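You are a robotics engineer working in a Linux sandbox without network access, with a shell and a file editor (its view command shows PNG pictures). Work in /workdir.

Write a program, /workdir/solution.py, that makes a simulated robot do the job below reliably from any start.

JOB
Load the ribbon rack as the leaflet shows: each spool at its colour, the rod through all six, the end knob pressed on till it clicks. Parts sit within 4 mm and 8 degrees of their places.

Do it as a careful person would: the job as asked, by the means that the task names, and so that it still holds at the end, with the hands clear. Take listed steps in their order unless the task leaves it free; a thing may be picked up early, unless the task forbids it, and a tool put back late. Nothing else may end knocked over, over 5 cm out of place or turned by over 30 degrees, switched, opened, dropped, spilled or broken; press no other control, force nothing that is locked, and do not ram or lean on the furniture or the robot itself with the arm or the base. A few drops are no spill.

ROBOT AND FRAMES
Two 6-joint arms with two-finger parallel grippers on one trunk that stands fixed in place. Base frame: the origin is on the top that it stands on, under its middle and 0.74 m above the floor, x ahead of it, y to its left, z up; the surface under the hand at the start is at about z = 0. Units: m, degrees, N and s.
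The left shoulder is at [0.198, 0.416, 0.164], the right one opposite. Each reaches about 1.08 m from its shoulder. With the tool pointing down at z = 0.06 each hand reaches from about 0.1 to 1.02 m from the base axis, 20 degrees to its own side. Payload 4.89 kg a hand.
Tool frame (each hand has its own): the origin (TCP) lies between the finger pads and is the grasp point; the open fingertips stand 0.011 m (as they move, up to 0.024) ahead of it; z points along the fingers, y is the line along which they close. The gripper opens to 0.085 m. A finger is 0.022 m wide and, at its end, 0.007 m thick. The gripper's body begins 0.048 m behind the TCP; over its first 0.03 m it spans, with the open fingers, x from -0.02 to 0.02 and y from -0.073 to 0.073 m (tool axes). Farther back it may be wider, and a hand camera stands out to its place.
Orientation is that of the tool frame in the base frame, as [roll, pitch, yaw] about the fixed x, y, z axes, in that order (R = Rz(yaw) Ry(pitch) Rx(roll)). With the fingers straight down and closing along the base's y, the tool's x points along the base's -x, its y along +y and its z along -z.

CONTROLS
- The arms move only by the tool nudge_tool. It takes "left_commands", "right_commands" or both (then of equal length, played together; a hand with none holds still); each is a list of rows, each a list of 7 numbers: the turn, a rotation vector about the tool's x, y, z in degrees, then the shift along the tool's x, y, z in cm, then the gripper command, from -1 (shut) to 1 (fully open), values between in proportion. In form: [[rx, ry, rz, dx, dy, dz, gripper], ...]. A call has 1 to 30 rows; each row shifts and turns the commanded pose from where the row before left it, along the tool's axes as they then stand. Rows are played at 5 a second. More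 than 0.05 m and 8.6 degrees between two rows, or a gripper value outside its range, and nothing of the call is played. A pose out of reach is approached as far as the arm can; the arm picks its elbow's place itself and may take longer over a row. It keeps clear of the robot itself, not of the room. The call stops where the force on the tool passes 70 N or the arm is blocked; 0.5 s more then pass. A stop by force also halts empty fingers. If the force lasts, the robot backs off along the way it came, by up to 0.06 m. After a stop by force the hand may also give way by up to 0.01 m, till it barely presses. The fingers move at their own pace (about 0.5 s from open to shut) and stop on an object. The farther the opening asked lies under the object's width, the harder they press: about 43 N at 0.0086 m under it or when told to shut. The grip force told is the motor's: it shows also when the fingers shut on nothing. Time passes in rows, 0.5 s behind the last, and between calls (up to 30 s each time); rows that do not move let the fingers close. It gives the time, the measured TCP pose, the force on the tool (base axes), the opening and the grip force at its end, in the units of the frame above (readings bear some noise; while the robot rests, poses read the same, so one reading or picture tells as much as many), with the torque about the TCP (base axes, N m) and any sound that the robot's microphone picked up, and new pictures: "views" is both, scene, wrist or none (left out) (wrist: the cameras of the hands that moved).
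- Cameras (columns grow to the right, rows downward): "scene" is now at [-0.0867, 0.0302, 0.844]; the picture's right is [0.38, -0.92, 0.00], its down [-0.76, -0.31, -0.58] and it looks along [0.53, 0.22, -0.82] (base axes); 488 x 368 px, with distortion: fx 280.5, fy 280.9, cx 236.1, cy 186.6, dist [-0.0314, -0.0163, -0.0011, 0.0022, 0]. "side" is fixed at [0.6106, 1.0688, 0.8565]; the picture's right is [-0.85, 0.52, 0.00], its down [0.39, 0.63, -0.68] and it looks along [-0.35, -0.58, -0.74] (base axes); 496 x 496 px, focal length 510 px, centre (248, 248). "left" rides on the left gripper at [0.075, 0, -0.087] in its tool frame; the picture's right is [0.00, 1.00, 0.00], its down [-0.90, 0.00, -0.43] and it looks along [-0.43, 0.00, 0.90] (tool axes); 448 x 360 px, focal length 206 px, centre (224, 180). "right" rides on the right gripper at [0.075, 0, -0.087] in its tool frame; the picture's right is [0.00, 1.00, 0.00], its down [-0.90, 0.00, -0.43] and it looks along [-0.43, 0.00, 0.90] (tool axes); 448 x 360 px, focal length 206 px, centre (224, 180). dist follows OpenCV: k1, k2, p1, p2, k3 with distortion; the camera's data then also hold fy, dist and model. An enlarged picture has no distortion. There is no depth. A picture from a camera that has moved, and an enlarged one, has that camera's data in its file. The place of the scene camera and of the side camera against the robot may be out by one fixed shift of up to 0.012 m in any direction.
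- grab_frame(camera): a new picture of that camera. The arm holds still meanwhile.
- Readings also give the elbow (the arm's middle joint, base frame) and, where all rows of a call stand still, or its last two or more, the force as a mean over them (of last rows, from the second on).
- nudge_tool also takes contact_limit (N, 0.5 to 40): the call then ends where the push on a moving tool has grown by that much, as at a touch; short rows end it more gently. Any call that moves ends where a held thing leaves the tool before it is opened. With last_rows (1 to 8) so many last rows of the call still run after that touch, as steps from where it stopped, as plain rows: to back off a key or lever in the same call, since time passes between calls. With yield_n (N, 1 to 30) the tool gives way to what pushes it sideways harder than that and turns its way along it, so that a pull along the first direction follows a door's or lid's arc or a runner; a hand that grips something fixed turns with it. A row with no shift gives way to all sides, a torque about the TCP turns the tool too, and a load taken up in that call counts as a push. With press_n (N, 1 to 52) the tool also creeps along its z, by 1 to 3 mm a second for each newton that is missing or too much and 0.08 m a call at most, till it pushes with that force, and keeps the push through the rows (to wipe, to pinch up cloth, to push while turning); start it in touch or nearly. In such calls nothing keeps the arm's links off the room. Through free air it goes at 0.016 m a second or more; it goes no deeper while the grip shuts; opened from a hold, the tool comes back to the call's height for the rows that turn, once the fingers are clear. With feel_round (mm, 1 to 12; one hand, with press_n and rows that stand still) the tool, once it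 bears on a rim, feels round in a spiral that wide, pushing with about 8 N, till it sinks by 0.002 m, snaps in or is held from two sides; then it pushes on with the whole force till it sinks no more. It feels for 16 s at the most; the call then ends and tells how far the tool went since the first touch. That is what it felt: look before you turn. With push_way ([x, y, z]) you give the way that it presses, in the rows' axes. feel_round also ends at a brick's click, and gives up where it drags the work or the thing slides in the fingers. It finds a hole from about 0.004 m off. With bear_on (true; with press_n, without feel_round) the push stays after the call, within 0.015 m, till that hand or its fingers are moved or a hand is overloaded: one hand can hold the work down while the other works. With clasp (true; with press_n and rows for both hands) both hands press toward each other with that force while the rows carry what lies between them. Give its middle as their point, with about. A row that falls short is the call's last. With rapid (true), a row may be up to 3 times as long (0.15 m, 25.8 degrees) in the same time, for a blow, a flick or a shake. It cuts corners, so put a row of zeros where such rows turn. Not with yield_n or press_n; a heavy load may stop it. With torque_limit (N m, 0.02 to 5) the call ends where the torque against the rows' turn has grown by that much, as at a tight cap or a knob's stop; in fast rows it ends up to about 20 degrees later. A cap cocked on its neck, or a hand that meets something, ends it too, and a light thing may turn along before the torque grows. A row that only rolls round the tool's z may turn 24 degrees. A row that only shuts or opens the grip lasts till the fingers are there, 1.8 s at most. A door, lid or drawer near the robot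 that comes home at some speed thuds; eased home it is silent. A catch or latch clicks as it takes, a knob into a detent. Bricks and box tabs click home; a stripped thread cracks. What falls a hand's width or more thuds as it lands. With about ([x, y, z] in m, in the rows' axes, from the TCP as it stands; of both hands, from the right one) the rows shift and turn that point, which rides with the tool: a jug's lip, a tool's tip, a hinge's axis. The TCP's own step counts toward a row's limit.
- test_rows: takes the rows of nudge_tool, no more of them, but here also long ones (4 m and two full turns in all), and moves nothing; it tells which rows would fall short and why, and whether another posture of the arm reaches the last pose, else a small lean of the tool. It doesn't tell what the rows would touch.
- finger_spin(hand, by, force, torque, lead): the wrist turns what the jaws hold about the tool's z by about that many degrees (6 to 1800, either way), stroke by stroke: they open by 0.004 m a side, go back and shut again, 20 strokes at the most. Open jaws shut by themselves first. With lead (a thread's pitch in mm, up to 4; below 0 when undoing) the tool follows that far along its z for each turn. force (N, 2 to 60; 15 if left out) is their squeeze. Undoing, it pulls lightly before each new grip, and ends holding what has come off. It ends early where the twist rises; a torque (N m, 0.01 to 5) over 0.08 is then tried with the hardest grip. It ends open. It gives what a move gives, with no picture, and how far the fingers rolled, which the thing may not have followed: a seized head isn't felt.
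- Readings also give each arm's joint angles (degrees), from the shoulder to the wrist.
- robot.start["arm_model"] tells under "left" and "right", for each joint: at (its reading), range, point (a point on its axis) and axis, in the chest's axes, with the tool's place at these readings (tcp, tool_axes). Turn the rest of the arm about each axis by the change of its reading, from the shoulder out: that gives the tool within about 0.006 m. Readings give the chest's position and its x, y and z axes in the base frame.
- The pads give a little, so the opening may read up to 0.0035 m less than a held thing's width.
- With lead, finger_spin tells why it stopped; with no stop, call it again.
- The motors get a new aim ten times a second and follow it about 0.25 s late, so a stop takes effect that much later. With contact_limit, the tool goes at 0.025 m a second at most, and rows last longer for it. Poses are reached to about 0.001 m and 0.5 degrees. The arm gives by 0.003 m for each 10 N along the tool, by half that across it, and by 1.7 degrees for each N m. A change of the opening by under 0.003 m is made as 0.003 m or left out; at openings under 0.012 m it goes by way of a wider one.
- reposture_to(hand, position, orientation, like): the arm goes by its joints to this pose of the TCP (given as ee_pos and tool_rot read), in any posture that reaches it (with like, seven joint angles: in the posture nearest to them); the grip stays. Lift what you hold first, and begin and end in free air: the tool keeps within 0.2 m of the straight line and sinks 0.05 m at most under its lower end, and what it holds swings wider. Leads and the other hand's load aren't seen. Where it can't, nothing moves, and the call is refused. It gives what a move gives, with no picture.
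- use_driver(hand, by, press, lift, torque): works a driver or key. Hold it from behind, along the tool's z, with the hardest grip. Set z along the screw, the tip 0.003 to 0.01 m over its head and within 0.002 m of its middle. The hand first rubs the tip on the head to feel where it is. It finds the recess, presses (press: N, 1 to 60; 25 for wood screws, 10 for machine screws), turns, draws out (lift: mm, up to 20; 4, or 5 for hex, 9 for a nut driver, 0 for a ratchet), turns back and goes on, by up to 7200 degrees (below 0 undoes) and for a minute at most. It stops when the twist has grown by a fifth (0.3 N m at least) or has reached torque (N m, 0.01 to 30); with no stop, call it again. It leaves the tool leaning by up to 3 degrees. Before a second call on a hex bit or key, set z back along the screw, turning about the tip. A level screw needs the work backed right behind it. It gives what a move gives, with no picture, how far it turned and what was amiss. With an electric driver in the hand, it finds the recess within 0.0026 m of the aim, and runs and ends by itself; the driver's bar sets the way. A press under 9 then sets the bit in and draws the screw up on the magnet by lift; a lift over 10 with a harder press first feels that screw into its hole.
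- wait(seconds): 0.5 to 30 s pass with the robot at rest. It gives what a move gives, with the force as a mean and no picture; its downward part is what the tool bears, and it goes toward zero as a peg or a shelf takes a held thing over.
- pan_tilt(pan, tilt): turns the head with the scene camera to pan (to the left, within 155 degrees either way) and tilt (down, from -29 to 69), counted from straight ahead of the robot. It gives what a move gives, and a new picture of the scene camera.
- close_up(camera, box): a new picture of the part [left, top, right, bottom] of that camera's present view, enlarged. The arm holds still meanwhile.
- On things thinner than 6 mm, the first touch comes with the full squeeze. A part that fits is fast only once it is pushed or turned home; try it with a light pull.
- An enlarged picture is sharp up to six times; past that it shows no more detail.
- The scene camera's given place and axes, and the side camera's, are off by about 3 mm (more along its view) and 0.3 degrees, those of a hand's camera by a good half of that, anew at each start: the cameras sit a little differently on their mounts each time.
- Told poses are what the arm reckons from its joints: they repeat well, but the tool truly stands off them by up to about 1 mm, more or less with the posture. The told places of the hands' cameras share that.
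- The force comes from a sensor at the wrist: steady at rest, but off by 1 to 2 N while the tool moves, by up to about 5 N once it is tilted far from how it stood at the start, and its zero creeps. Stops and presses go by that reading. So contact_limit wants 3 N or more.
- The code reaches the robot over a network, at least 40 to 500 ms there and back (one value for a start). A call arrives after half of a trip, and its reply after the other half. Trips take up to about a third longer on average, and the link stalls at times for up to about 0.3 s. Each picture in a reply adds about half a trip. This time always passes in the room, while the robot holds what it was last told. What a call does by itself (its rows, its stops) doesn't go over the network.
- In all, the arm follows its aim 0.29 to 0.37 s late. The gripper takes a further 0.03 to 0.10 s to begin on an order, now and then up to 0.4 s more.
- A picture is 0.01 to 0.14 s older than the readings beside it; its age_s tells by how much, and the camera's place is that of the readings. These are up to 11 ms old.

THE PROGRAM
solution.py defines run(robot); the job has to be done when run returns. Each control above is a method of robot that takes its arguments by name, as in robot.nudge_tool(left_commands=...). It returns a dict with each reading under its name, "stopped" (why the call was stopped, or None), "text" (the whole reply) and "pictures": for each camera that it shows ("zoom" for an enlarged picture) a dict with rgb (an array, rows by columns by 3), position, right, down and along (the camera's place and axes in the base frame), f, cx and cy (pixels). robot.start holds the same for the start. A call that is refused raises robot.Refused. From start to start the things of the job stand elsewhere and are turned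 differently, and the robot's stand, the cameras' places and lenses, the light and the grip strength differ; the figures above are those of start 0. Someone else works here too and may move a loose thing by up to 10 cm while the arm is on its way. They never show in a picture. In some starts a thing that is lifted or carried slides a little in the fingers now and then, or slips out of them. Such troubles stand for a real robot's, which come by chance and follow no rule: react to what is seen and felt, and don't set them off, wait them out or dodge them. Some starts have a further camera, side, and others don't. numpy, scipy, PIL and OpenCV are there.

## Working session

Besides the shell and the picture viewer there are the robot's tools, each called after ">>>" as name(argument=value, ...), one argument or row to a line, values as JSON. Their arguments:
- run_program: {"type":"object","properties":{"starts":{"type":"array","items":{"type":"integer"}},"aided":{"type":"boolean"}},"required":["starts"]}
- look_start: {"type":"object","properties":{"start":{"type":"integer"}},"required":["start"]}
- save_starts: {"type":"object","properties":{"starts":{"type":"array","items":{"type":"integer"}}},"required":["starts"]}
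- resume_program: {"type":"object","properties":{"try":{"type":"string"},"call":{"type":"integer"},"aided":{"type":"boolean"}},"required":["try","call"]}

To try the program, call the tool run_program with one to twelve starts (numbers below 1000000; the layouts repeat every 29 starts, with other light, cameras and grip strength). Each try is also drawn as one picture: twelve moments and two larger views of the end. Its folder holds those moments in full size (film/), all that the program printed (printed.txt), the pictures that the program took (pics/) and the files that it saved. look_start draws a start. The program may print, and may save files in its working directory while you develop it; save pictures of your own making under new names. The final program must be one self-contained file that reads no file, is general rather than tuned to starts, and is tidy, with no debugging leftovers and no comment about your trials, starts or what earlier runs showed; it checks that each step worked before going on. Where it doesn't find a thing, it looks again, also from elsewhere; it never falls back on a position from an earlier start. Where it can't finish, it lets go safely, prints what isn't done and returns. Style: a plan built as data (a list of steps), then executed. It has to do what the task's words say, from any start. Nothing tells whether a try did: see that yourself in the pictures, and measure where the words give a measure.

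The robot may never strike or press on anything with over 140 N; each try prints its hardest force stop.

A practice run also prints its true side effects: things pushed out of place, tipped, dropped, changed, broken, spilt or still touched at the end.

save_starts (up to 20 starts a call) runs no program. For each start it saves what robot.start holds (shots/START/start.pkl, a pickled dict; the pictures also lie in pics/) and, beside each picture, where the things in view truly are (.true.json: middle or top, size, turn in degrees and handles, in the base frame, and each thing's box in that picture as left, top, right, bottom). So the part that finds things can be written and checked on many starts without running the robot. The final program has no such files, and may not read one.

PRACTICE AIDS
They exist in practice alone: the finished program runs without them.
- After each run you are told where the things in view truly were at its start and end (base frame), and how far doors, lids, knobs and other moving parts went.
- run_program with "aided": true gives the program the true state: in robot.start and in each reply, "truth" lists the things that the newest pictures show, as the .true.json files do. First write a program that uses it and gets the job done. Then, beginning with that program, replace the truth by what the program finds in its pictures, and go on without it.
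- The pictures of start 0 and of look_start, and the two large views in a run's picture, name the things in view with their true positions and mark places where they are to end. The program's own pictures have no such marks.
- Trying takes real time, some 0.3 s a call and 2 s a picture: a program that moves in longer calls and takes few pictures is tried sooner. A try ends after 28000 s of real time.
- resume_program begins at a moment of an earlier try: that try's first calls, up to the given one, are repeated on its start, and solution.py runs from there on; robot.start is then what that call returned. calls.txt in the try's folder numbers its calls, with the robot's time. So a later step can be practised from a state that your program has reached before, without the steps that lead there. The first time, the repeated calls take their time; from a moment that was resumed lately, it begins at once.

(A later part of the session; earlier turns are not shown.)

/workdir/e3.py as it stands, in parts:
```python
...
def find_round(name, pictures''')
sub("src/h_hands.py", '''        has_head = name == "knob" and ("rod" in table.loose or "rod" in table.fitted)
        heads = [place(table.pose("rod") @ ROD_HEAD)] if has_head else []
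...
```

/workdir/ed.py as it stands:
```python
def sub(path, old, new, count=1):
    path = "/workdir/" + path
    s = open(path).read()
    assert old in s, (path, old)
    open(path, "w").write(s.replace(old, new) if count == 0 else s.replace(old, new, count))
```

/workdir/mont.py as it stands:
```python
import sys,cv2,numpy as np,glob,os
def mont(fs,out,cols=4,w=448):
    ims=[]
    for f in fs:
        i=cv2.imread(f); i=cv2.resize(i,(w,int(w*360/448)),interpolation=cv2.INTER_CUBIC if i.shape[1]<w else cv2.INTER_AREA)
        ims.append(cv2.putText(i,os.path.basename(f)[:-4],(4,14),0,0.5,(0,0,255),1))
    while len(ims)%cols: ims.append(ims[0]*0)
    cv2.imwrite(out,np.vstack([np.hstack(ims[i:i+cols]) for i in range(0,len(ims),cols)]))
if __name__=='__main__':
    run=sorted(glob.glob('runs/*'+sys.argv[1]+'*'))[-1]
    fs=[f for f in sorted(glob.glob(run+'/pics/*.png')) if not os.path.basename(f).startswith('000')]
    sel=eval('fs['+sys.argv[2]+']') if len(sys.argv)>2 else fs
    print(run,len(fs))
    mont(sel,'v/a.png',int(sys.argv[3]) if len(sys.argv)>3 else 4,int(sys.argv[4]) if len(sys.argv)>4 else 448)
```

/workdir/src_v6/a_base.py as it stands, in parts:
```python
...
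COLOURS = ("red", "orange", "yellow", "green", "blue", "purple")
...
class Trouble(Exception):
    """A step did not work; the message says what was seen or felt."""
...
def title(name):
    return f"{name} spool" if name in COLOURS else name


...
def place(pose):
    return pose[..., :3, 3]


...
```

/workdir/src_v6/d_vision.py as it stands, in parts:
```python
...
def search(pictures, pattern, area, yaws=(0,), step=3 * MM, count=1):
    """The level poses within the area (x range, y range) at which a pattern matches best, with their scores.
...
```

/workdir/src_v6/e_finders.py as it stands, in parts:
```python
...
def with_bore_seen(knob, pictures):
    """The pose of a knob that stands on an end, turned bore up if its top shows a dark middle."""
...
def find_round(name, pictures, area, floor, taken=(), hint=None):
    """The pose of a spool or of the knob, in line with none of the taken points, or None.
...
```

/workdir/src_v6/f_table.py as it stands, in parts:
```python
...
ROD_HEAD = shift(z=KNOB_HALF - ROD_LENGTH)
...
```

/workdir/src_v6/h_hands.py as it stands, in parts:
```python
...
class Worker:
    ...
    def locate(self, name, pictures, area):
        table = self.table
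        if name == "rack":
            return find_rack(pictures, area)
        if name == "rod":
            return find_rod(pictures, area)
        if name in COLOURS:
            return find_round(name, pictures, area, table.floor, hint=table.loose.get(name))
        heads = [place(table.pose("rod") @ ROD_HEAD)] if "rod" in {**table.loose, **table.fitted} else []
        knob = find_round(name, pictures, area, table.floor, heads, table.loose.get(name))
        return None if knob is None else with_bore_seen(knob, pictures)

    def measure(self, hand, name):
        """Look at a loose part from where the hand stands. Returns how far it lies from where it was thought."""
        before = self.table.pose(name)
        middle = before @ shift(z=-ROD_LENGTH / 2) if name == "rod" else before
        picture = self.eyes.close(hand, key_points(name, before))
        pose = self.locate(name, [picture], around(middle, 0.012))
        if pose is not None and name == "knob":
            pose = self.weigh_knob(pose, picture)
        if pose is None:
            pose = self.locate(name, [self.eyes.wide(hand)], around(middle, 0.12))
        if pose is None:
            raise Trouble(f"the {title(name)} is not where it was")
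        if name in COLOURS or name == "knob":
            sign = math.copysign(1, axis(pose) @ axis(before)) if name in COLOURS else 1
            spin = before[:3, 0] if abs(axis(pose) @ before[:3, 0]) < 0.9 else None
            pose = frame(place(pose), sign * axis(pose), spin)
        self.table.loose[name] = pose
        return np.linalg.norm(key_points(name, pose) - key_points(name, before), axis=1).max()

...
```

```bash
cd /workdir && grep -E "BARRED|out of reach|leant" runs/054_*/log.txt | cut -c1-260; awk '/DROP/{n++} n>=4' runs/054_start1/log.txt | grep -vE "^==|^    fit" | head -90 | cut -c1-190; sed -n '1,/def turn_rack/p' src/i_job.py
```

```text
runs/054_start25/log.txt:  #477 BARRED right hand would fall short: row 11, 12, 13, 14, 15, 16, 17, 18, 19, 20, 21, 22 (row 11: the arm would meet the other arm; short by 0.01 m and 1.0 degrees; another posture of the arm reaches the last pose)
DROP at [-66. -67.  47.] [-0.76  0.61 -0.23] gap 5
  #557 t=813.3   left x1 at [283.6, -184.4, 77.0] miss [0.0, 0.6, -0.6] 0.29deg F [-0.6, -0.6, 0.8] w 33.6  
!! TROUBLE test drop
  #558 t=814.9 wait {'seconds': 1.0}   
  #559 t=818.5  {'cl': 15.0} left x15 at [284.1, -183.3, 146.7] miss [0.5, 1.7, -0.9] 0.29deg F [-1.4, -0.9, -0.2] w 33.6  
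  #560 t=820.2  {'cl': 15.0} right x1 at [63.0, -929.9, 361.3] miss [-0.7, -0.8, -1.4] 0.11deg F [0.5, 0.5, -0.7] w 85.2  
  #562 t=823.2   left x11 at [420.3, 60.1, 360.1] miss [1.3, 2.0, -0.4] 0.42deg F [-0.8, -0.4, 0.7] w 33.6  
  #563 t=824.5   left x1 at [420.3, 59.8, 359.8] miss [0.0, -0.3, -0.3] 0.20deg F [-1.0, -0.4, 0.8] w 85.2  
  #565 t=825.4   right x1 at [61.5, -930.6, 359.4] miss [-0.8, -0.9, -1.1] 0.25deg F [0.4, -0.1, -0.6] w 85.2  
  #567 t=830.1   right x19 at [322.1, -447.9, 352.4] miss [0.6, 0.1, -0.8] 0.25deg F [0.1, 0.0, -0.9] w 85.2  
  #568 t=None close_up {'camera': 'right', 'box': [81, 0, 368, 231]}   
  #570 t=832.4   left x7 at [551.5, 286.0, 360.3] miss [-0.4, 0.0, -0.2] 0.20deg F [-0.7, -0.9, -0.2] w 85.2  
  #572 t=835.4   right x11 at [321.3, -48.6, 352.3] miss [-0.2, -0.6, -0.9] 0.10deg F [0.4, 0.3, -0.4] w 85.2  
  #573 t=None close_up {'camera': 'right', 'box': [81, 0, 368, 230]}   
    locate rack: [355.0, -245.3, 9.0] z[0.0, 0.0, 1.0] yaw -89.6 
  #575 t=838.3   right x8 at [367.4, -245.0, 227.3] miss [0.3, 0.3, 0.1] 0.14deg F [0.4, 0.6, 0.1] w 85.2  
  #576 t=None close_up {'camera': 'right', 'box': [128, 50, 320, 204]}   
  #578 t=841.3   right x10 at [344.9, -285.8, 190.5] miss [0.1, -0.7, -0.1] 0.17deg F [0.3, 0.2, -0.1] w 85.2  
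  #579 t=None close_up {'camera': 'right', 'box': [103, 19, 319, 192]}   
  #581 t=845.2   right x15 at [320.4, -446.7, 354.0] miss [-1.1, 1.3, 0.8] 0.45deg F [0.3, 0.3, -0.6] w 85.2  
  #582 t=None close_up {'camera': 'right', 'box': [82, 0, 367, 229]}   
  #584 t=848.3   right x11 at [322.1, -48.4, 353.3] miss [0.6, -0.4, 0.1] 0.33deg F [0.3, -0.1, -0.3] w 85.2  
  #585 t=None close_up {'camera': 'right', 'box': [82, 0, 367, 230]}   
    locate knob: None 
  #587 t=854.1   right x22 at [266.5, -580.3, 344.1] miss [1.4, 0.0, -0.7] 0.26deg F [0.8, 0.7, -0.6] w 85.2  
  #588 t=None close_up {'camera': 'right', 'box': [72, 0, 385, 252]}   
  #590 t=861.1   right x30 at [421.3, -205.3, 357.6] miss [-0.8, 0.8, 0.4] 0.24deg F [0.4, 0.3, -0.5] w 85.2  
  #591 t=864.4   right x13 at [257.4, 52.4, 344.2] miss [-0.6, 0.4, -0.6] 0.26deg F [0.5, 0.1, -0.4] w 85.2  
  #592 t=None close_up {'camera': 'right', 'box': [98, 20, 350, 222]}   
    locate knob: None 
  #594 t=868.5   right x14 at [334.1, -381.6, 353.0] miss [-0.4, -0.6, -0.2] 0.10deg F [0.7, 0.6, -0.5] w 85.2  
  #595 t=None grab_frame {'camera': 'right'}   
  #597 t=870.8   right x7 at [334.8, -140.2, 353.2] miss [0.3, 0.8, 0.0] 0.25deg F [0.1, 0.4, -0.5] w 85.2  
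  #598 t=None grab_frame {'camera': 'right'}   
    locate knob: [315.0, -166.8, 20.0] z[0.714, 0.7, 0.0] yaw 44.4 
  #600 t=873.9   right x10 at [552.4, -287.0, 361.1] miss [0.5, -1.0, 0.6] 0.16deg F [0.3, 0.5, -0.6] w 85.2  
  #602 t=878.5   left x19 at [326.1, -190.6, 168.1] miss [-0.1, -0.8, -0.7] 0.14deg F [-0.5, 0.7, 0.3] w 85.2  
  #603 t=None close_up {'camera': 'left', 'box': [151, 67, 290, 179]}   
  #605 t=879.8   left x2 at [331.1, -138.8, 148.3] miss [0.6, 1.2, -0.3] 0.25deg F [-0.5, -1.0, 0.5] w 85.2  
  #606 t=None close_up {'camera': 'left', 'box': [179, 90, 269, 162]}   
    locate knob: None 
  #607 t=None grab_frame {'camera': 'left'}   
    locate knob: None 
!! TROUBLE the knob is not where it was
  #608 t=881.9 wait {'seconds': 1.0}   
  #609 t=884.8  {'cl': 15.0} left x11 at [330.9, -139.1, 200.3] miss [-0.2, -0.3, 0.3] 0.15deg F [-1.3, -1.3, -0.1] w 85.2  
  #610 t=885.7  {'cl': 15.0} right x1 at [552.0, -286.7, 361.2] miss [-0.4, 0.3, 0.1] 0.21deg F [0.0, 0.3, -0.8] w 85.2  
  #612 t=888.0   left x8 at [419.1, 57.2, 361.9] miss [0.1, -0.9, 1.4] 0.18deg F [-1.2, -1.0, 0.8] w 85.2  
  #614 t=889.0   right x1 at [551.7, -285.1, 359.8] miss [-0.2, 0.9, -0.7] 0.15deg F [0.3, 0.4, -0.2] w 85.2  
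  #616 t=891.8   right x9 at [321.5, -447.3, 353.2] miss [0.0, 0.7, 0.0] 0.30deg F [0.7, 0.1, 0.2] w 85.2  
  #617 t=None close_up {'camera': 'right', 'box': [80, 0, 365, 229]}   
  #619 t=894.2   left x8 at [552.0, 286.1, 360.2] miss [0.1, 0.1, -0.3] 0.25deg F [-1.1, -1.5, -0.2] w 85.2  
  #621 t=897.2   right x11 at [321.2, -49.4, 354.0] miss [-0.3, -1.4, 0.8] 0.10deg F [0.5, 0.0, -0.7] w 85.2  
  #622 t=None close_up {'camera': 'right', 'box': [83, 0, 367, 229]}   
    locate rack: [355.2, -245.2, 9.0] z[0.0, 0.0, 1.0] yaw -89.4 
  #624 t=899.9   right x8 at [368.1, -245.3, 226.6] miss [0.7, -0.1, -0.6] 0.14deg F [0.0, 0.5, -0.5] w 85.2  
  #625 t=None close_up {'camera': 'right', 'box': [128, 50, 320, 204]}   
  #627 t=903.2   right x12 at [344.6, -285.2, 190.8] miss [-0.1, -0.2, 0.2] 0.24deg F [0.0, 0.5, -0.3] w 85.2  
  #628 t=None close_up {'camera': 'right', 'box': [103, 18, 319, 192]}   
  #630 t=906.1   right x10 at [321.5, -448.0, 354.0] miss [0.0, -0.0, 0.8] 0.24deg F [0.3, 0.5, -0.7] w 85.2  
  #631 t=None close_up {'camera': 'right', 'box': [81, 0, 366, 230]}   
  #633 t=909.2   right x11 at [320.7, -48.3, 351.6] miss [-0.8, -0.3, -1.6] 0.25deg F [0.5, -0.3, -0.5] w 85.2  
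  #634 t=None close_up {'camera': 'right', 'box': [81, 0, 369, 231]}   
    locate knob: None 
  #636 t=915.0   right x22 at [267.0, -579.8, 345.9] miss [1.9, 0.5, 1.1] 0.40deg F [0.3, 0.2, -0.6] w 85.2  
  #637 t=None close_up {'camera': 'right', 'box': [71, 0, 384, 251]}   
  #639 t=921.9   right x30 at [422.4, -205.7, 357.4] miss [0.3, 0.0, -0.3] 0.46deg F [0.2, 0.3, 0.3] w 85.2  
  #640 t=925.2   right x13 at [257.3, 51.7, 343.5] miss [-0.7, -0.3, -1.3] 0.26deg F [0.4, 0.1, -0.2] w 85.2  
  #641 t=None close_up {'camera': 'right', 'box': [97, 19, 350, 222]}   
    locate knob: None 
  #643 t=929.2   right x14 at [335.1, -381.3, 353.7] miss [0.6, -0.3, 0.5] 0.33deg F [0.6, 0.2, -0.3] w 85.2  
  #644 t=None grab_frame {'camera': 'right'}   
  #646 t=931.5   right x7 at [333.9, -141.0, 352.9] miss [-0.6, 0.0, -0.3] 0.22deg F [-0.1, 0.2, -1.0] w 85.2  
  #647 t=None grab_frame {'camera': 'right'}   
    locate knob: [314.3, -163.6, 20.0] z[0.712, 0.702, 0.0] yaw 44.6 
  #649 t=934.6   right x10 at [552.3, -287.3, 360.3] miss [0.4, -1.3, -0.2] 0.26deg F [0.2, 0.7, -0.3] w 85.2  
  #651 t=939.2   left x19 at [324.8, -189.4, 167.3] miss [-1.2, 0.3, -1.5] 0.33deg F [-0.6, 0.0, -0.1] w 85.2  
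  #652 t=None close_up {'camera': 'left', 'box': [148, 66, 288, 179]}   
  #654 t=940.5   left x2 at [329.5, -136.6, 149.0] miss [-0.3, 0.2, 0.4] 0.24deg F [-0.6, -0.9, -0.4] w 85.2  
  #655 t=None close_up {'camera': 'left', 'box': [178, 91, 268, 163]}   
    locate knob: None 
  #656 t=None grab_frame {'camera': 'left'}   
    locate knob: None 
!! TROUBLE the knob is not where it was
  #657 t=942.7 wait {'seconds': 1.0}   
  #658 t=945.5  {'cl': 15.0} left x11 at [329.3, -137.1, 199.6] miss [-0.2, -0.5, -0.4] 0.27deg F [-0.3, -1.3, 0.2] w 85.2  
  #659 t=946.4  {'cl': 15.0} right x1 at [552.0, -287.1, 360.4] miss [-0.3, 0.2, 0.1] 0.10deg F [0.2, 0.3, -0.4] w 85.2  
  #661 t=948.8   left x8 at [419.3, 57.4, 360.2] miss [0.3, -0.7, -0.3] 0.22deg F [-1.6, -1.8, 0.4] w 85.2  
  #663 t=949.7   right x1 at [551.4, -285.6, 360.3] miss [-0.5, 0.4, -0.2] 0.19deg F [0.5, -0.1, -0.2] w 85.2  
  #665 t=952.4   right x9 at [321.5, -447.1, 354.1] miss [0.0, 0.9, 0.9] 0.30deg F [0.2, 0.2, 0.0] w 85.2  


# ---------------------------------------------------------------- the steps of the job

class Job(Worker):
    """Each step looks at how things stand, does what is left of it and checks the result."""

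    HELD_PRESS, MOST_PRESS = 25.0, 55.0

    def undone(self):
        """What the job still lacks, in words."""
        fitted = self.table.fitted
        lacks = [f"the {colour} spool is not in its slot" for colour in COLOURS if colour not in fitted]
        lacks += ["the rod is not through"] * int(self.table.rod_out() > 2.5 * MM)
        return lacks + ["the knob has not clicked onto the rod"] * ("knob" not in fitted or not self.body.clicked)

    # Finding things.

    def find_work(self):
        table, pictures = self.table, []
        if table.board is not None:
            return
        for hand in HANDS:
            self.gather(hand)
        for x, y in ((0.3, 0.35), (0.34, 0.15), (0.36, 0.55)):
            for hand, side in (("right", -1), ("left", 1)):
                self.travel(hand, downward(x, side * y, self.HIGH))
                pictures.append(self.eyes.wide(hand))
            board = find_board(pictures)
            leaflet = None if board is None else find_leaflet(pictures, board)
            if leaflet is not None:
                table.board, table.leaflet = board, leaflet
                return
        raise Trouble("the board and its leaflet are not to be seen")

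    def overviews(self):
        """Ever more pictures of the board, from straight above and then from other sides, with the area to search."""
        (front, back), _ = self.table.area(0.06)
        corners = np.array([(x, y, 0) for x in (-0.175, 0.175) for y in (-0.225, 0.225)])
        rounds = ((0, 0, 0.2, 0.06), (180, 15, 0.3, 0.06), (90, 0, 0.12, 0.15), (-90, 0, 0.4, 0.3))
        for yaw, lean, spread, margin in rounds:
            pictures = []
            for y in (-spread, spread):
                middle = ((front + back) / 2, self.table.board[1, 3] + y, BOARD_TOP)
                with contextlib.suppress(NoRoom):
                    hand = self.face(middle + corners, 0.44, yaws=yaw + np.array([0, -25, 25]), leans=(lean,))
                    pictures.append(self.eyes.close(hand, middle + corners) if margin < 0.1 else self.eyes.wide(hand))
            if pictures:
                yield pictures, self.table.area(margin)

    def seek(self, names):
        """Look over the table until all the named parts are found."""
        table, missing = self.table, list(names)
        table.surveyed = False
        for pictures, area in self.overviews():
            for name in list(missing):
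                pose = self.locate(name, pictures, area)
                if pose is not None:
                    table.loose[name] = pose
                    missing.remove(name)
            if not missing:
                return
        raise Trouble(f"the {title(missing[0])} is not to be seen")

    def calibrate(self, hand):
        """Learn how the hand's camera sits on its mount, from the rack's dots seen from all sides."""
        if hand in self.eyes.checked:
            return
        self.inspect("rack", 0.26, hands=[hand])
        rack = self.table.pose("rack")
        dots, pictures = key_points("rack", rack), []
        options = self.planner.views(hand, dots, 0.24, range(0, 360, 15), (0, -25, 25))
        for yaw in (-135, -45, 45, 135):
            wanted = downward(0, 0, 0, yaw)
            pose, = self.planner.cheapest([(cost + np.linalg.norm(rotation_between(pose, wanted)) / 25, pose)
                                           for cost, pose in options], "look at the rack")
            self.travel(hand, pose)
            pictures.append(self.eyes.close(hand, dots))
        rack, found, mount = fit(pictures, shapes_of("rack"), rack, (0.01, 0.01, 0.5 * MM, 0, 0, 3), 6 * MM,
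                                 mount_freedom=(2 * MM,) * 3 + (0.2,) * 3)
        if np.mean(found) < 0.7:
            raise Trouble("the views of the rack do not agree")
        self.table.loose["rack"], self.eyes.mount[hand] = rack, mount
        self.eyes.checked.add(hand)

    def find_rack(self):
        self.seek(["rack"])

    def find_parts(self):
        """See what is in the rack and find every other part."""
        table = self.table
        self.review_slots()
        if "rest" in table.loose and "rod" not in table.loose and "knob" not in table.fitted:
            self.review_rod()
        missing = [name for name in ("rod", "knob", *COLOURS) if name not in table.fitted]
        if missing:
            self.seek(missing)
        if "rest" not in table.loose:
            rod = table.pose("rod")
            x, y, _ = place(rod @ shift(z=-ROD_LENGTH / 2))
            table.loose["rest"] = frame((x, y, BOARD_TOP), UP, np.cross(axis(rod), UP))
        table.surveyed = True

    def review_slots(self):
        """See from above which spools sit in their slots."""
        table = self.table
        rack = table.pose("rack")
        points = np.vstack([key_points("rack", rack)] + [key_points(name, rack @ seat(name)) for name in COLOURS])
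        picture = self.look(points, 0.27, dislike=above(apply(rack, [0, -0.03, 0])))
        self.refit_rack([picture])
        rack = table.pose("rack")
        for colour in COLOURS:
            pose, found, _ = fit([picture], shapes_of(colour, 1), rack @ seat(colour),
                                 (2 * MM, 2 * MM, MM, 0, 3, 3), 5 * MM, rack[:3, :3])
            if found[0] > 0.4 and distance(pose, rack @ seat(colour)) < 4.5 * MM:
                table.fitted[colour] = seat(colour)
                table.loose.pop(colour, None)
            elif "rod" not in table.fitted:
                table.fitted.pop(colour, None)

    def review_rod(self, other_stays=False):
        """See with the right hand's camera whether the rod is in the rack, and how far."""
        table = self.table
        rack, out = table.pose("rack"), min(table.rod_out(), 0.15)
        head = rack @ ROD_HOME @ shift(z=-out) @ ROD_HEAD
        picture = self.look(np.vstack([key_points("knob", head @ shift(z=-0.02)), key_points("rack", rack)[2:]]), 0.24,
                            hands=["right"], other_stays=other_stays,
                            dislike=above(apply(rack, [PLATE_OUTER + 0.02, -0.03, 0])))
        self.refit_rack([picture])
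        rack = table.pose("rack")
        guesses = [rack @ ROD_HOME @ shift(z=-z) for z in np.arange(0, out + 0.03, 0.01)]
        rod = find_on_axis("rod", [picture], guesses, rack)
        if rod is None:
            table.fitted.pop("rod", None)
        else:
            table.fitted["rod"] = inverse(rack) @ rod
            table.loose.pop("rod", None)

    # The rack and the spools.

    def turn_rack(self):
```

```bash
cd /workdir && ls runs/054_start1/pics | awk -F_ '$1>=594 && $1<=608' | head -20; cat src/e_finders.py | sed -n '/def find_round/,/def with_bore_seen/p'; sed -n '/^class Table/,$p' src/f_table.py; cat sheet.py | head -20
```

```text
598_zoom.json
598_zoom.png
def find_round(name, pictures, area, floor, taken=(), hint=None):
    """The pose of a spool or of the knob, in line with none of the taken points, or None.

    It is sought on a face and on its side, on what `floor` gives as the height under a point.
    Failing that, it is sought near the hint and then perched on something, at any slant.
    """
    radius, half, tint = (KNOB_RADIUS, KNOB_HALF, "brown") if name == "knob" else (SPOOL_RADIUS, SPOOL_HALF, name)
    height, lean = BOARD_TOP + 1.5 * half, 0 if name == "knob" else 8
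    pattern = [(tint, 1, circle(0.65 * radius, height, 12)), (tint, -1, circle(1.7 * radius, height, 12))]
    seeds = [place(seed) for seed, match in search(pictures, pattern, area, count=4) if match > 0.25]

    def resting():
        for x, y, z in seeds:
            under = floor((x, y, z), radius)
            yield shift(x, y, under + half) @ turn(x=180), (0.02, 0.02, lean * 0.3 * MM, lean, lean, 0)
            for yaw in range(0, 360 if name == "knob" else 180, 45):
                yield level(x, y, under + radius, yaw) @ turn(y=90), (0.02, 0.02, 0, 0, 0, 20)

    def on_chamfer():
        for (x, y, z), yaw in itertools.product(seeds[:2] if name == "knob" else (), range(0, 360, 45)):
            yield level(x, y, floor((x, y, z), radius) + KNOB_CHAMFER, yaw) @ turn(y=45), (0.02, 0.02, 0, 0, 0, 20)

    def perched():
        if hint is not None:
            yield hint, (0.01, 0.01, 5 * MM, 10, 10, 10)
        slants = [(0, 180)] + list(itertools.product(range(0, 360, 60), (140, 100)))
        for seed, picture, rise in itertools.product(seeds[:2], pictures, (0.01, 0.05)):
            seen = seed + height * UP
            if picture.sample(picture.field(tint), picture.project(seen + circle(0.65 * radius))[None]).mean() > 0.4:
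                centre = seen + (place(picture.pose) - seen) * rise / (picture.pose[2, 3] - height)
                yield from ((level(*centre, yaw) @ turn(y=pitch), (0.02, 0.02, 0.02, 25, 25, 25))
                            for yaw, pitch in slants)

    def is_taken(centre):
        return any(np.linalg.norm(np.cross(unit(centre - camera), point - camera)) < 1.2 * radius
                   for point in taken for camera in (place(picture.pose) for picture in pictures))

    best, best_score = None, 0.6
    enough, sure = (0.65, 0.99) if name == "knob" else (0.8, 0.93)
    for guesses, bonus, unless in ((resting, 0.0, sure), (on_chamfer, -0.06, sure), (perched, -0.1, enough)):
        for guess, freedom in guesses() if best_score < unless else ():
            pose, found, _ = fit(pictures, shapes_of(name), guess, freedom, 0.5 * radius)
            score = np.mean(found) + 0.05 * abs(axis(pose)[2]) + bonus
            if score > best_score and not is_taken(place(pose)):
                best, best_score = pose, score
            if best_score > sure + bonus:
                return best
    return best
class Table:
    """The board, the leaflet, the loose parts and those that have been fitted to the rack."""

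    CLUTTER_TOP, LEAFLET_TOP = 0.08, 0.29

    def __init__(self):
        self.board = self.leaflet = None
        self.loose, self.fitted = {}, {}
        self.surveyed = False

    def pose(self, name):
        if name in self.fitted:
            return self.loose["rack"] @ self.fitted[name]
        if name not in self.loose:
            raise Trouble(f"the {title(name)} is not to be seen")
        return self.loose[name]

    def rod_out(self):
        """How far the rod still has to go in."""
        return place(self.fitted["rod"])[0] - place(ROD_HOME)[0] if "rod" in self.fitted else np.inf

    def floor(self, point, radius):
        """The height under the middle of a round part, which may lean from the board's edge down to the table."""
        x, y, _ = np.abs(apply(inverse(self.board), point))
        outside = max(0.0, x - BOARD_DEPTH / 2, y - BOARD_WIDTH / 2)
        return BOARD_TOP * radius / (radius + outside) if outside < radius else 0.0

    def area(self, margin):
        """The x range and y range of the board in front of the leaflet, with a margin."""
        x, y, _ = place(self.board)
        return ((x - BOARD_DEPTH / 2 - margin, self.leaflet[0, 3]),
                (y - BOARD_WIDTH / 2 - margin, y + BOARD_WIDTH / 2 + margin))

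    def ground(self):
        top = block(np.eye(4), (-2, 2), (-2, 2), (-1, 0))
        if self.board is None:
            return [top]
        return [top, block(self.board, (-BOARD_DEPTH / 2, BOARD_DEPTH / 2), (-BOARD_WIDTH / 2, BOARD_WIDTH / 2),
                           (-1, BOARD_TOP))]

    def fixtures(self):
        """The robot's head on its pole, the leaflet, and whatever may stand behind and beside the board."""
        base = np.eye(4)
        solids = [drum(base, 0.04, (0, 0.8)), drum(shift(-0.04), 0.12, (0.72, 1.0))]
        if self.leaflet is None:
            return solids + [block(base, (x, 2), (-2, 2), (0, top))
                             for x, top in ((-2, self.CLUTTER_TOP), (0.32, self.LEAFLET_TOP), (0.7, 2))]
        half, (x, y, _) = LEAFLET_WIDTH / 2 + 0.012, place(self.board)
        solids.append(block(base, (x + BOARD_DEPTH / 2, 2), (-2, 2), (0, 2)))
        solids.append(block(raised(self.leaflet, BOARD_TOP) @ turn(y=-LEAFLET_SLOPE), (0, LEAFLET_LENGTH),
                            (-half, half), (-0.2, 3 * MM)))
        across = [apply(inverse(self.board), place(self.pose(name)))[1] for name in COLOURS if name in self.loose]
        for side in (-1, 1):
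            clear = max([BOARD_WIDTH / 2 + 0.02] + [side * spool + 0.042 for spool in across])
            solids += [block(self.board, (-0.3, 0.3), (side * clear, side * 2), (0, self.CLUTTER_TOP)),
                       block(base, (0.38, 2), (y + side * 0.55, side * 2), (0, self.LEAFLET_TOP))]
        if not self.surveyed:
            solids.append(block(self.board, (-0.32, 0.3), (-0.45, 0.45), (0, self.CLUTTER_TOP)))
        return solids

    def things(self, without=()):
        """The fixtures and every part but those named."""
        names = [name for name in (*self.loose, *self.fitted) if name not in without]
        return self.fixtures() + [solid for name in names for solid in solids_of(name, self.pose(name))]

    def solids(self, without=()):
        return self.ground() + self.things(without)

    def free_spots(self, without, count):
        """Points on the board, well apart, that have the most room around them."""
        xs, ys = np.arange(0.045 - BOARD_DEPTH / 2, 0.1, 0.01), np.arange(-0.33, 0.331, 0.01)
        spots = apply(self.board, [(x, y, BOARD_TOP) for x in xs for y in ys])
        room = room_around(as_balls(spots + 0.015 * UP)[:, None], self.things(without), 0.15)
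        room = np.minimum(room, 2 * (apply(inverse(self.board), spots)[:, 0] + BOARD_DEPTH / 2))
        chosen = []
        while len(chosen) < count and room.max() > 0.045:
            chosen.append((spots[np.argmax(room)], room.max()))
            room[np.linalg.norm(spots - chosen[-1][0], axis=1) < 0.055] = 0
        return chosen


class Eyes:
    """The two hand cameras."""

    MOST_ZOOM = 5

    def __init__(self, body):
        self.body = body
        self.mount, self.checked = {hand: np.eye(4) for hand in HANDS}, set()
        self.offsets = {hand: [] for hand in HANDS}
        self.cast = {hand: cast_of(body.reading["pictures"][hand]) for hand in HANDS}
        self.lens = {hand: self.develop(hand, body.reading["pictures"][hand]) for hand in HANDS}
        for hand, lens in self.lens.items():
            lens.pose = inverse(body.pose(hand)) @ lens.pose

    def develop(self, hand, shot):
        """The picture, without the steady offset between the camera's told place and its place on the tool."""
        self.offsets[hand].append(shot["position"] - apply(self.body.pose(hand), CAMERA_PLACE))
        position = shot["position"] - np.median(self.offsets[hand], 0)
        return Picture({**shot, "position": position}, self.mount[hand], self.cast[hand])

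    def pixels(self, hand, tool, points):
        return self.lens[hand].project(apply(inverse(tool), points))

    def wide(self, hand):
        return self.develop(hand, self.body.call("grab_frame", camera=hand)["pictures"][hand])

    def close(self, hand, points, margin=0.015):
        """An enlarged picture of the part of the view that holds the points."""
        size = np.array(self.lens[hand].rgb.shape[1::-1])
        corners = np.array(list(itertools.product((-margin, margin), (-margin, margin), (0,))))
        pixels = self.pixels(hand, self.body.pose(hand), (np.reshape(points, (-1, 1, 3)) + corners).reshape(-1, 3))
        low, high = np.clip([pixels.min(0), pixels.max(0)], 0, size)
        span = size * max(((high - low) / size).max(), 1 / self.MOST_ZOOM)
        corner = np.clip((low + high - span) / 2, 0, size - span)
        box = [round(float(v)) for v in (*corner, *(corner + span))]
        return self.develop(hand, self.body.call("close_up", camera=hand, box=box)["pictures"]["zoom"])
"""sheet.py RUN first last: contact sheet of the pictures between two calls"""
import sys, re
from pic import picture_of
from PIL import Image, ImageDraw
run, lo, hi = sys.argv[1], int(sys.argv[2]), int(sys.argv[3])
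w = int(sys.argv[4]) if len(sys.argv) > 4 else 220
h = w * 4 // 5
calls = [int(l.split()[0]) for l in open(f'runs/{run}/calls.txt') if re.search('close_up|grab_frame', l)]
a = [c for c in calls if lo <= c <= hi]
ims = []
for c in a:
    im = Image.open(picture_of(run, c)).convert('RGB'); im.thumbnail((w, h)); ImageDraw.Draw(im).text((2, 2), str(c), fill=(255, 0, 0)); ims.append(im)
n = min(len(ims), 1600 // w); W = Image.new('RGB', (w * n, h * ((len(ims) + n - 1) // n)))
for i, im in enumerate(ims): W.paste(im, (w * (i % n), h * (i // n)))
W.save('v/a.png'); print(a)
```

```bash
cd /workdir && cat pic.py; python3 sheet.py 054_start1 582 607 530
```

```text
"""pic.py RUN call [call ...]: montage of the pictures taken at these calls"""
import sys, glob, os, re
from mont import mont
def picture_of(run, call):
    calls = [int(l.split()[0]) for l in open(f'/workdir/runs/{run}/calls.txt') if re.search('close_up|grab_frame', l)]
    fs = [f for f in sorted(glob.glob(f'/workdir/runs/{run}/pics/*.png')) if not os.path.basename(f).startswith('000')]
    return fs[calls[-len(fs):].index(call)]
if __name__ == '__main__':
    fs = [picture_of(sys.argv[1], int(c)) for c in sys.argv[2:]]
    print(fs); mont(fs, 'v/a.png', min(3, len(fs)), 520)
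[582, 585, 588, 592, 595, 598, 603, 606, 607]
```

View /workdir/v/a.png

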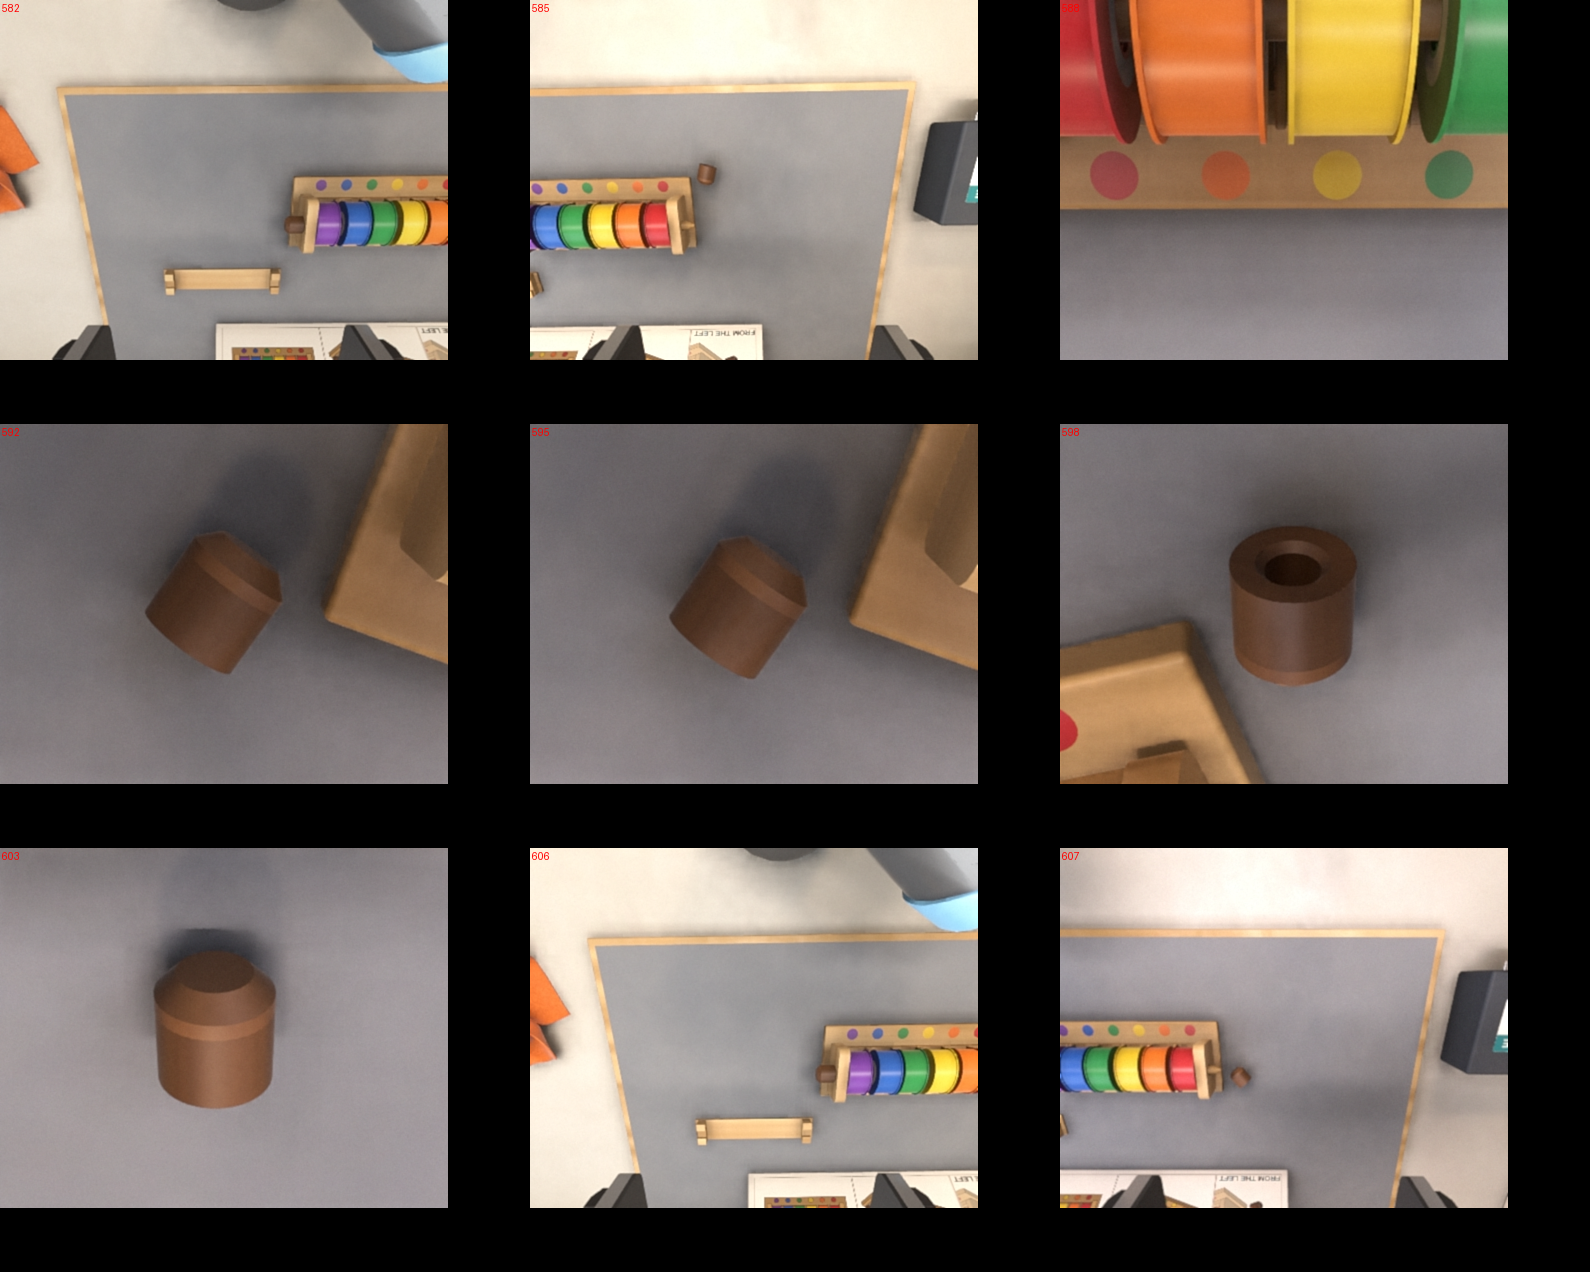

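```bash
cd /workdir && awk '$2>=845 && $2<=882' runs/054_start1/calls.txt | tr '\n' ';'; grep -c . runs/054_start1/calls.txt; ls runs/054_start1/pics/*.png | wc -l; grep -cE "close_up|grab_frame" runs/054_start1/calls.txt; ls runs/054_start1/pics/*.png | tail -3
```

```text
581 845.2 s nudge_tool;582 845.3 s close_up;583 845.5 s test_rows;584 848.3 s nudge_tool;585 848.4 s close_up;586 849.0 s test_rows;587 854.1 s nudge_tool;588 854.2 s close_up;589 854.4 s test_rows;590 861.1 s nudge_tool;591 864.4 s nudge_tool;592 864.4 s close_up;593 865.0 s test_rows;594 868.5 s nudge_tool;595 868.5 s grab_frame;596 868.7 s test_rows;597 870.8 s nudge_tool;598 870.8 s grab_frame;599 871.2 s test_rows;600 873.9 s nudge_tool;601 874.0 s test_rows;602 878.5 s nudge_tool;603 878.5 s close_up;604 878.7 s test_rows;605 879.8 s nudge_tool;606 879.9 s close_up;607 880.0 s grab_frame;608 881.9 s wait;1028
205
201
runs/054_start1/pics/994_zoom.png
runs/054_start1/pics/997_zoom.png
runs/054_start1/pics/998_right.png
```

```bash
cd /workdir && cat > pic.py <<'E'
"""pic.py RUN call [call ...]: montage of the pictures taken at these calls"""
import sys, glob, os, re
from mont import mont
def picture_of(run, call):
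    calls = [int(l.split()[0]) for l in open(f'/workdir/runs/{run}/calls.txt') if re.search('close_up|grab_frame', l)]
    fs = [f for f in sorted(glob.glob(f'/workdir/runs/{run}/pics/*.png'), key=lambda f: int(os.path.basename(f).split('_')[0])) if not os.path.basename(f).startswith('000')]
    return fs[calls[-len(fs):].index(call)]
if __name__ == '__main__':
    fs = [picture_of(sys.argv[1], int(c)) for c in sys.argv[2:]]
    print(fs); mont(fs, 'v/a.png', min(3, len(fs)), 520)
E
python3 pic.py 054_start1 585 592 595 598 606 607
```

```text
['/workdir/runs/054_start1/pics/638_zoom.png', '/workdir/runs/054_start1/pics/645_zoom.png', '/workdir/runs/054_start1/pics/648_right.png', '/workdir/runs/054_start1/pics/651_right.png', '/workdir/runs/054_start1/pics/659_zoom.png', '/workdir/runs/054_start1/pics/660_left.png']
```

View /workdir/v/a.png

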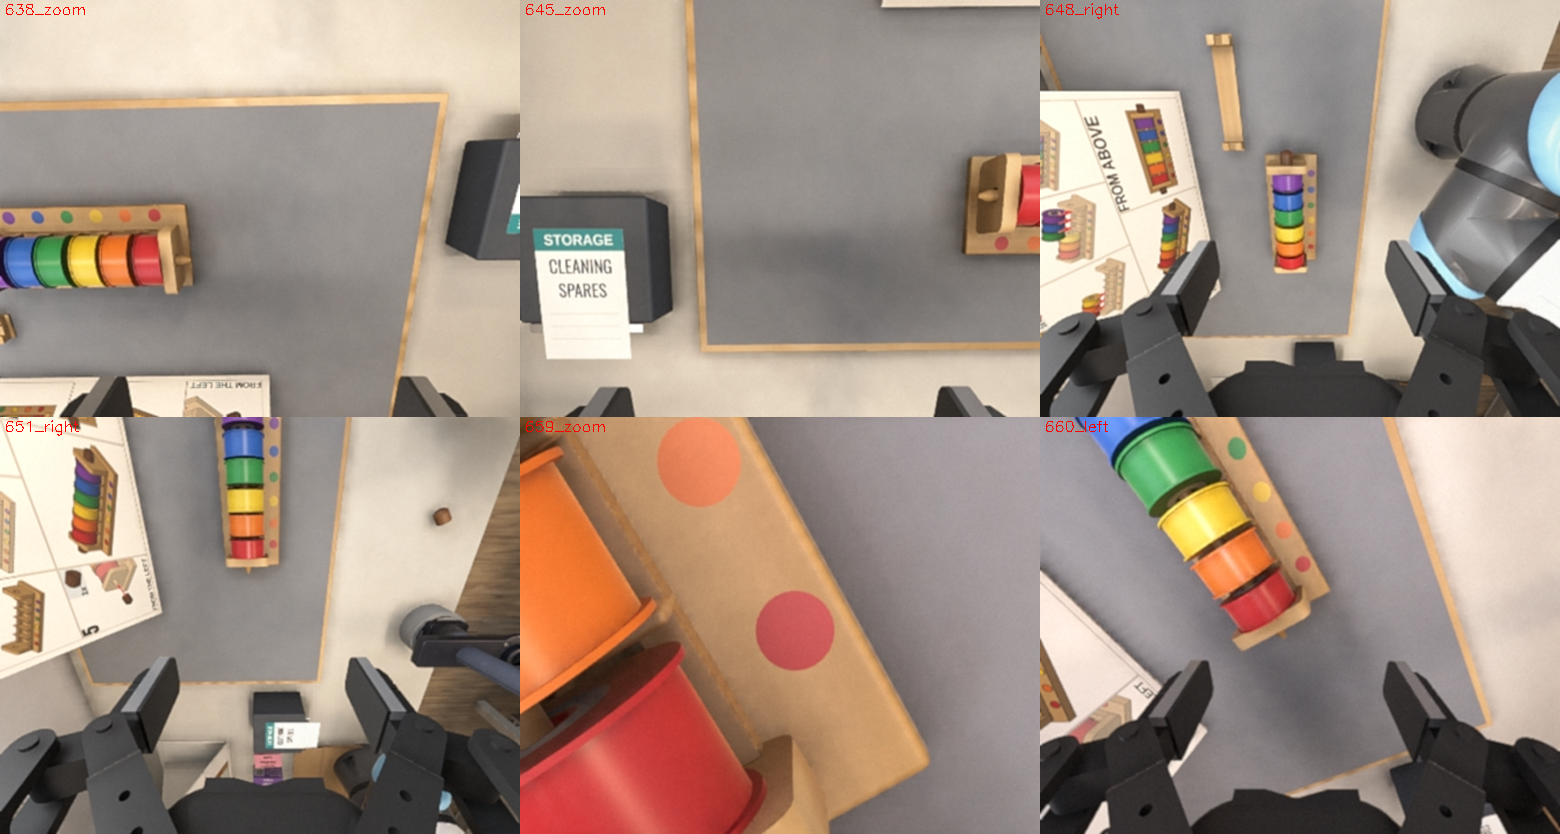

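```bash
cd /workdir && python3 - <<'E'
from ed import sub
sub("src/f_table.py", '''        self.surveyed = False

    def pose''', '''        self.surveyed = False
        self.not_at = collections.defaultdict(list)

    def pose''')
sub("src/h_hands.py", '''        if name in COLOURS:
            return find_round(name, pictures, area, table.floor, hint=table.loose.get(name))
        heads = [place(table.pose("rod") @ ROD_HEAD)] if "rod" in {**table.loose, **table.fitted} else []
        knob = find_round(name, pictures, area, table.floor, heads, table.loose.get(name))
        return None if knob is None else with_bore_seen(knob, pictures)
''', '''        if name in COLOURS:
            return find_round(name, pictures, area, table.floor, table.not_at[name], table.loose.get(name))
        heads = [place(table.pose("rod") @ ROD_HEAD)] if "rod" in {**table.loose, **table.fitted} else []
        knob = find_round(name, pictures, area, table.floor, heads + table.not_at[name], table.loose.get(name))
        return None if knob is None else with_bore_seen(knob, pictures)
''')
sub("src/h_hands.py", '''        if pose is None:
            raise Trouble(f"the {title(name)} is not where it was")
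        if name in COLOURS or''', '''        if pose is None:
            self.table.not_at[name].append(place(before))
            raise Trouble(f"the {title(name)} is not where it was")
        if name in COLOURS or''')
sub("src/i_job.py", '''        """Look over the table until all the named parts are found."""''', '''        """Look over the table until all the named parts are found, first where no close look has missed them."""''')
sub("src/i_job.py", '''                return
        raise Trouble(f"the {title(missing[0])} is not to be seen")''', '''                return
        table.not_at.clear()
        raise Trouble(f"the {title(missing[0])} is not to be seen")''')
E
awk 'length>120' src/*.py; ls runs/054_start1/state_5[89]* runs/054_start1/state_6[01]*; ./resume.sh 054_start1 598
```

```text
runs/054_start1/state_598.pkl
runs/054_start1/state_607.pkl
runs/054_start1/state_610.pkl
runs/054_start1/state_614.pkl
2202 solution.py
```

>>> resume_program(
  try="054_start1",
  call=598,
)

```text
start 1: the program ran to its end; ended at 1464 s after 477 calls; force stops 0; side effects: none; picture: runs/055_start1/film.png
truly, at the start (base frame, m): ribbon rack middle [0.311, -0.166, 0.04], turned -14.0 degrees; red ribbon spool middle [0.188, -0.589, 0.018], turned -24.0 degrees; orange ribbon spool middle [0.371, -0.031, 0.022], turned -89.0 degrees; yellow ribbon spool middle [0.198, -0.483, 0.021], turned 0.0 degrees; green ribbon spool middle [0.212, 0.09, 0.022], turned -73.0 degrees; blue ribbon spool middle [0.383, 0.052, 0.022], turned -117.0 degrees; purple ribbon spool middle [0.204, -0.034, 0.022], turned -121.0 degrees; spool rod middle [0.451, -0.453, 0.03], turned -179.0 degrees; rod end knob middle [0.463, -0.003, 0.02], turned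 -45.0 degrees; ribbon rack leaflet middle [0.622, -0.249, 0.142], turned -89.0 degrees; grey work board middle [0.463, -0.25, 0.005], turned -89.0 degrees; rod rest middle [0.45, -0.45, 0.02], turned -89.0 degrees; label feeder middle [0.293, 0.225, 0.038], turned -90.0 degrees; storage label middle [0.267, 0.225, 0.075], turned -90.0 degrees
truly, at the end (base frame, m): ribbon rack middle [0.35, -0.245, 0.04], turned -89.0 degrees; red ribbon spool middle [0.354, -0.163, 0.051], turned 1.0 degrees; orange ribbon spool middle [0.355, -0.196, 0.051], turned 1.0 degrees; yellow ribbon spool middle [0.355, -0.227, 0.051], turned 1.0 degrees; green ribbon spool middle [0.356, -0.261, 0.051], turned -179.0 degrees; blue ribbon spool middle [0.356, -0.291, 0.051], turned -179.0 degrees; purple ribbon spool middle [0.356, -0.326, 0.051], turned -179.0 degrees; spool rod middle [0.355, -0.248, 0.053], turned -179.0 degrees; rod end knob middle [0.037, -0.206, 0.011], turned -144.0 degrees; ribbon rack leaflet middle [0.622, -0.249, 0.142], turned -89.0 degrees; storage label middle [0.267, 0.225, 0.075], turned -90.0 degrees; grey work board middle [0.463, -0.25, 0.005], turned -89.0 degrees; label feeder middle [0.293, 0.225, 0.038], turned -90.0 degrees; rod rest middle [0.45, -0.45, 0.02], turned -89.0 degrees
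Could not press the knob on at the red end: the knob is not where it was.
Could not press the knob on at the red end: the knob is not where it was.
Could not press the knob on at the red end: the knob is not where it was.
Could not press the knob on at the red end: the knob is not where it was.
Could not find the parts: the knob is not to be seen.
Could not press the knob on at the red end: no hand has room to take the knob.
Could not press the knob on at the red end: no hand has room to take the knob.
Could not press the knob on at the red end: the knob does not stay in place.
Could not press the knob on at the red end: no hand has room to take the knob.
Not done: the knob has not clicked onto the rod.
```

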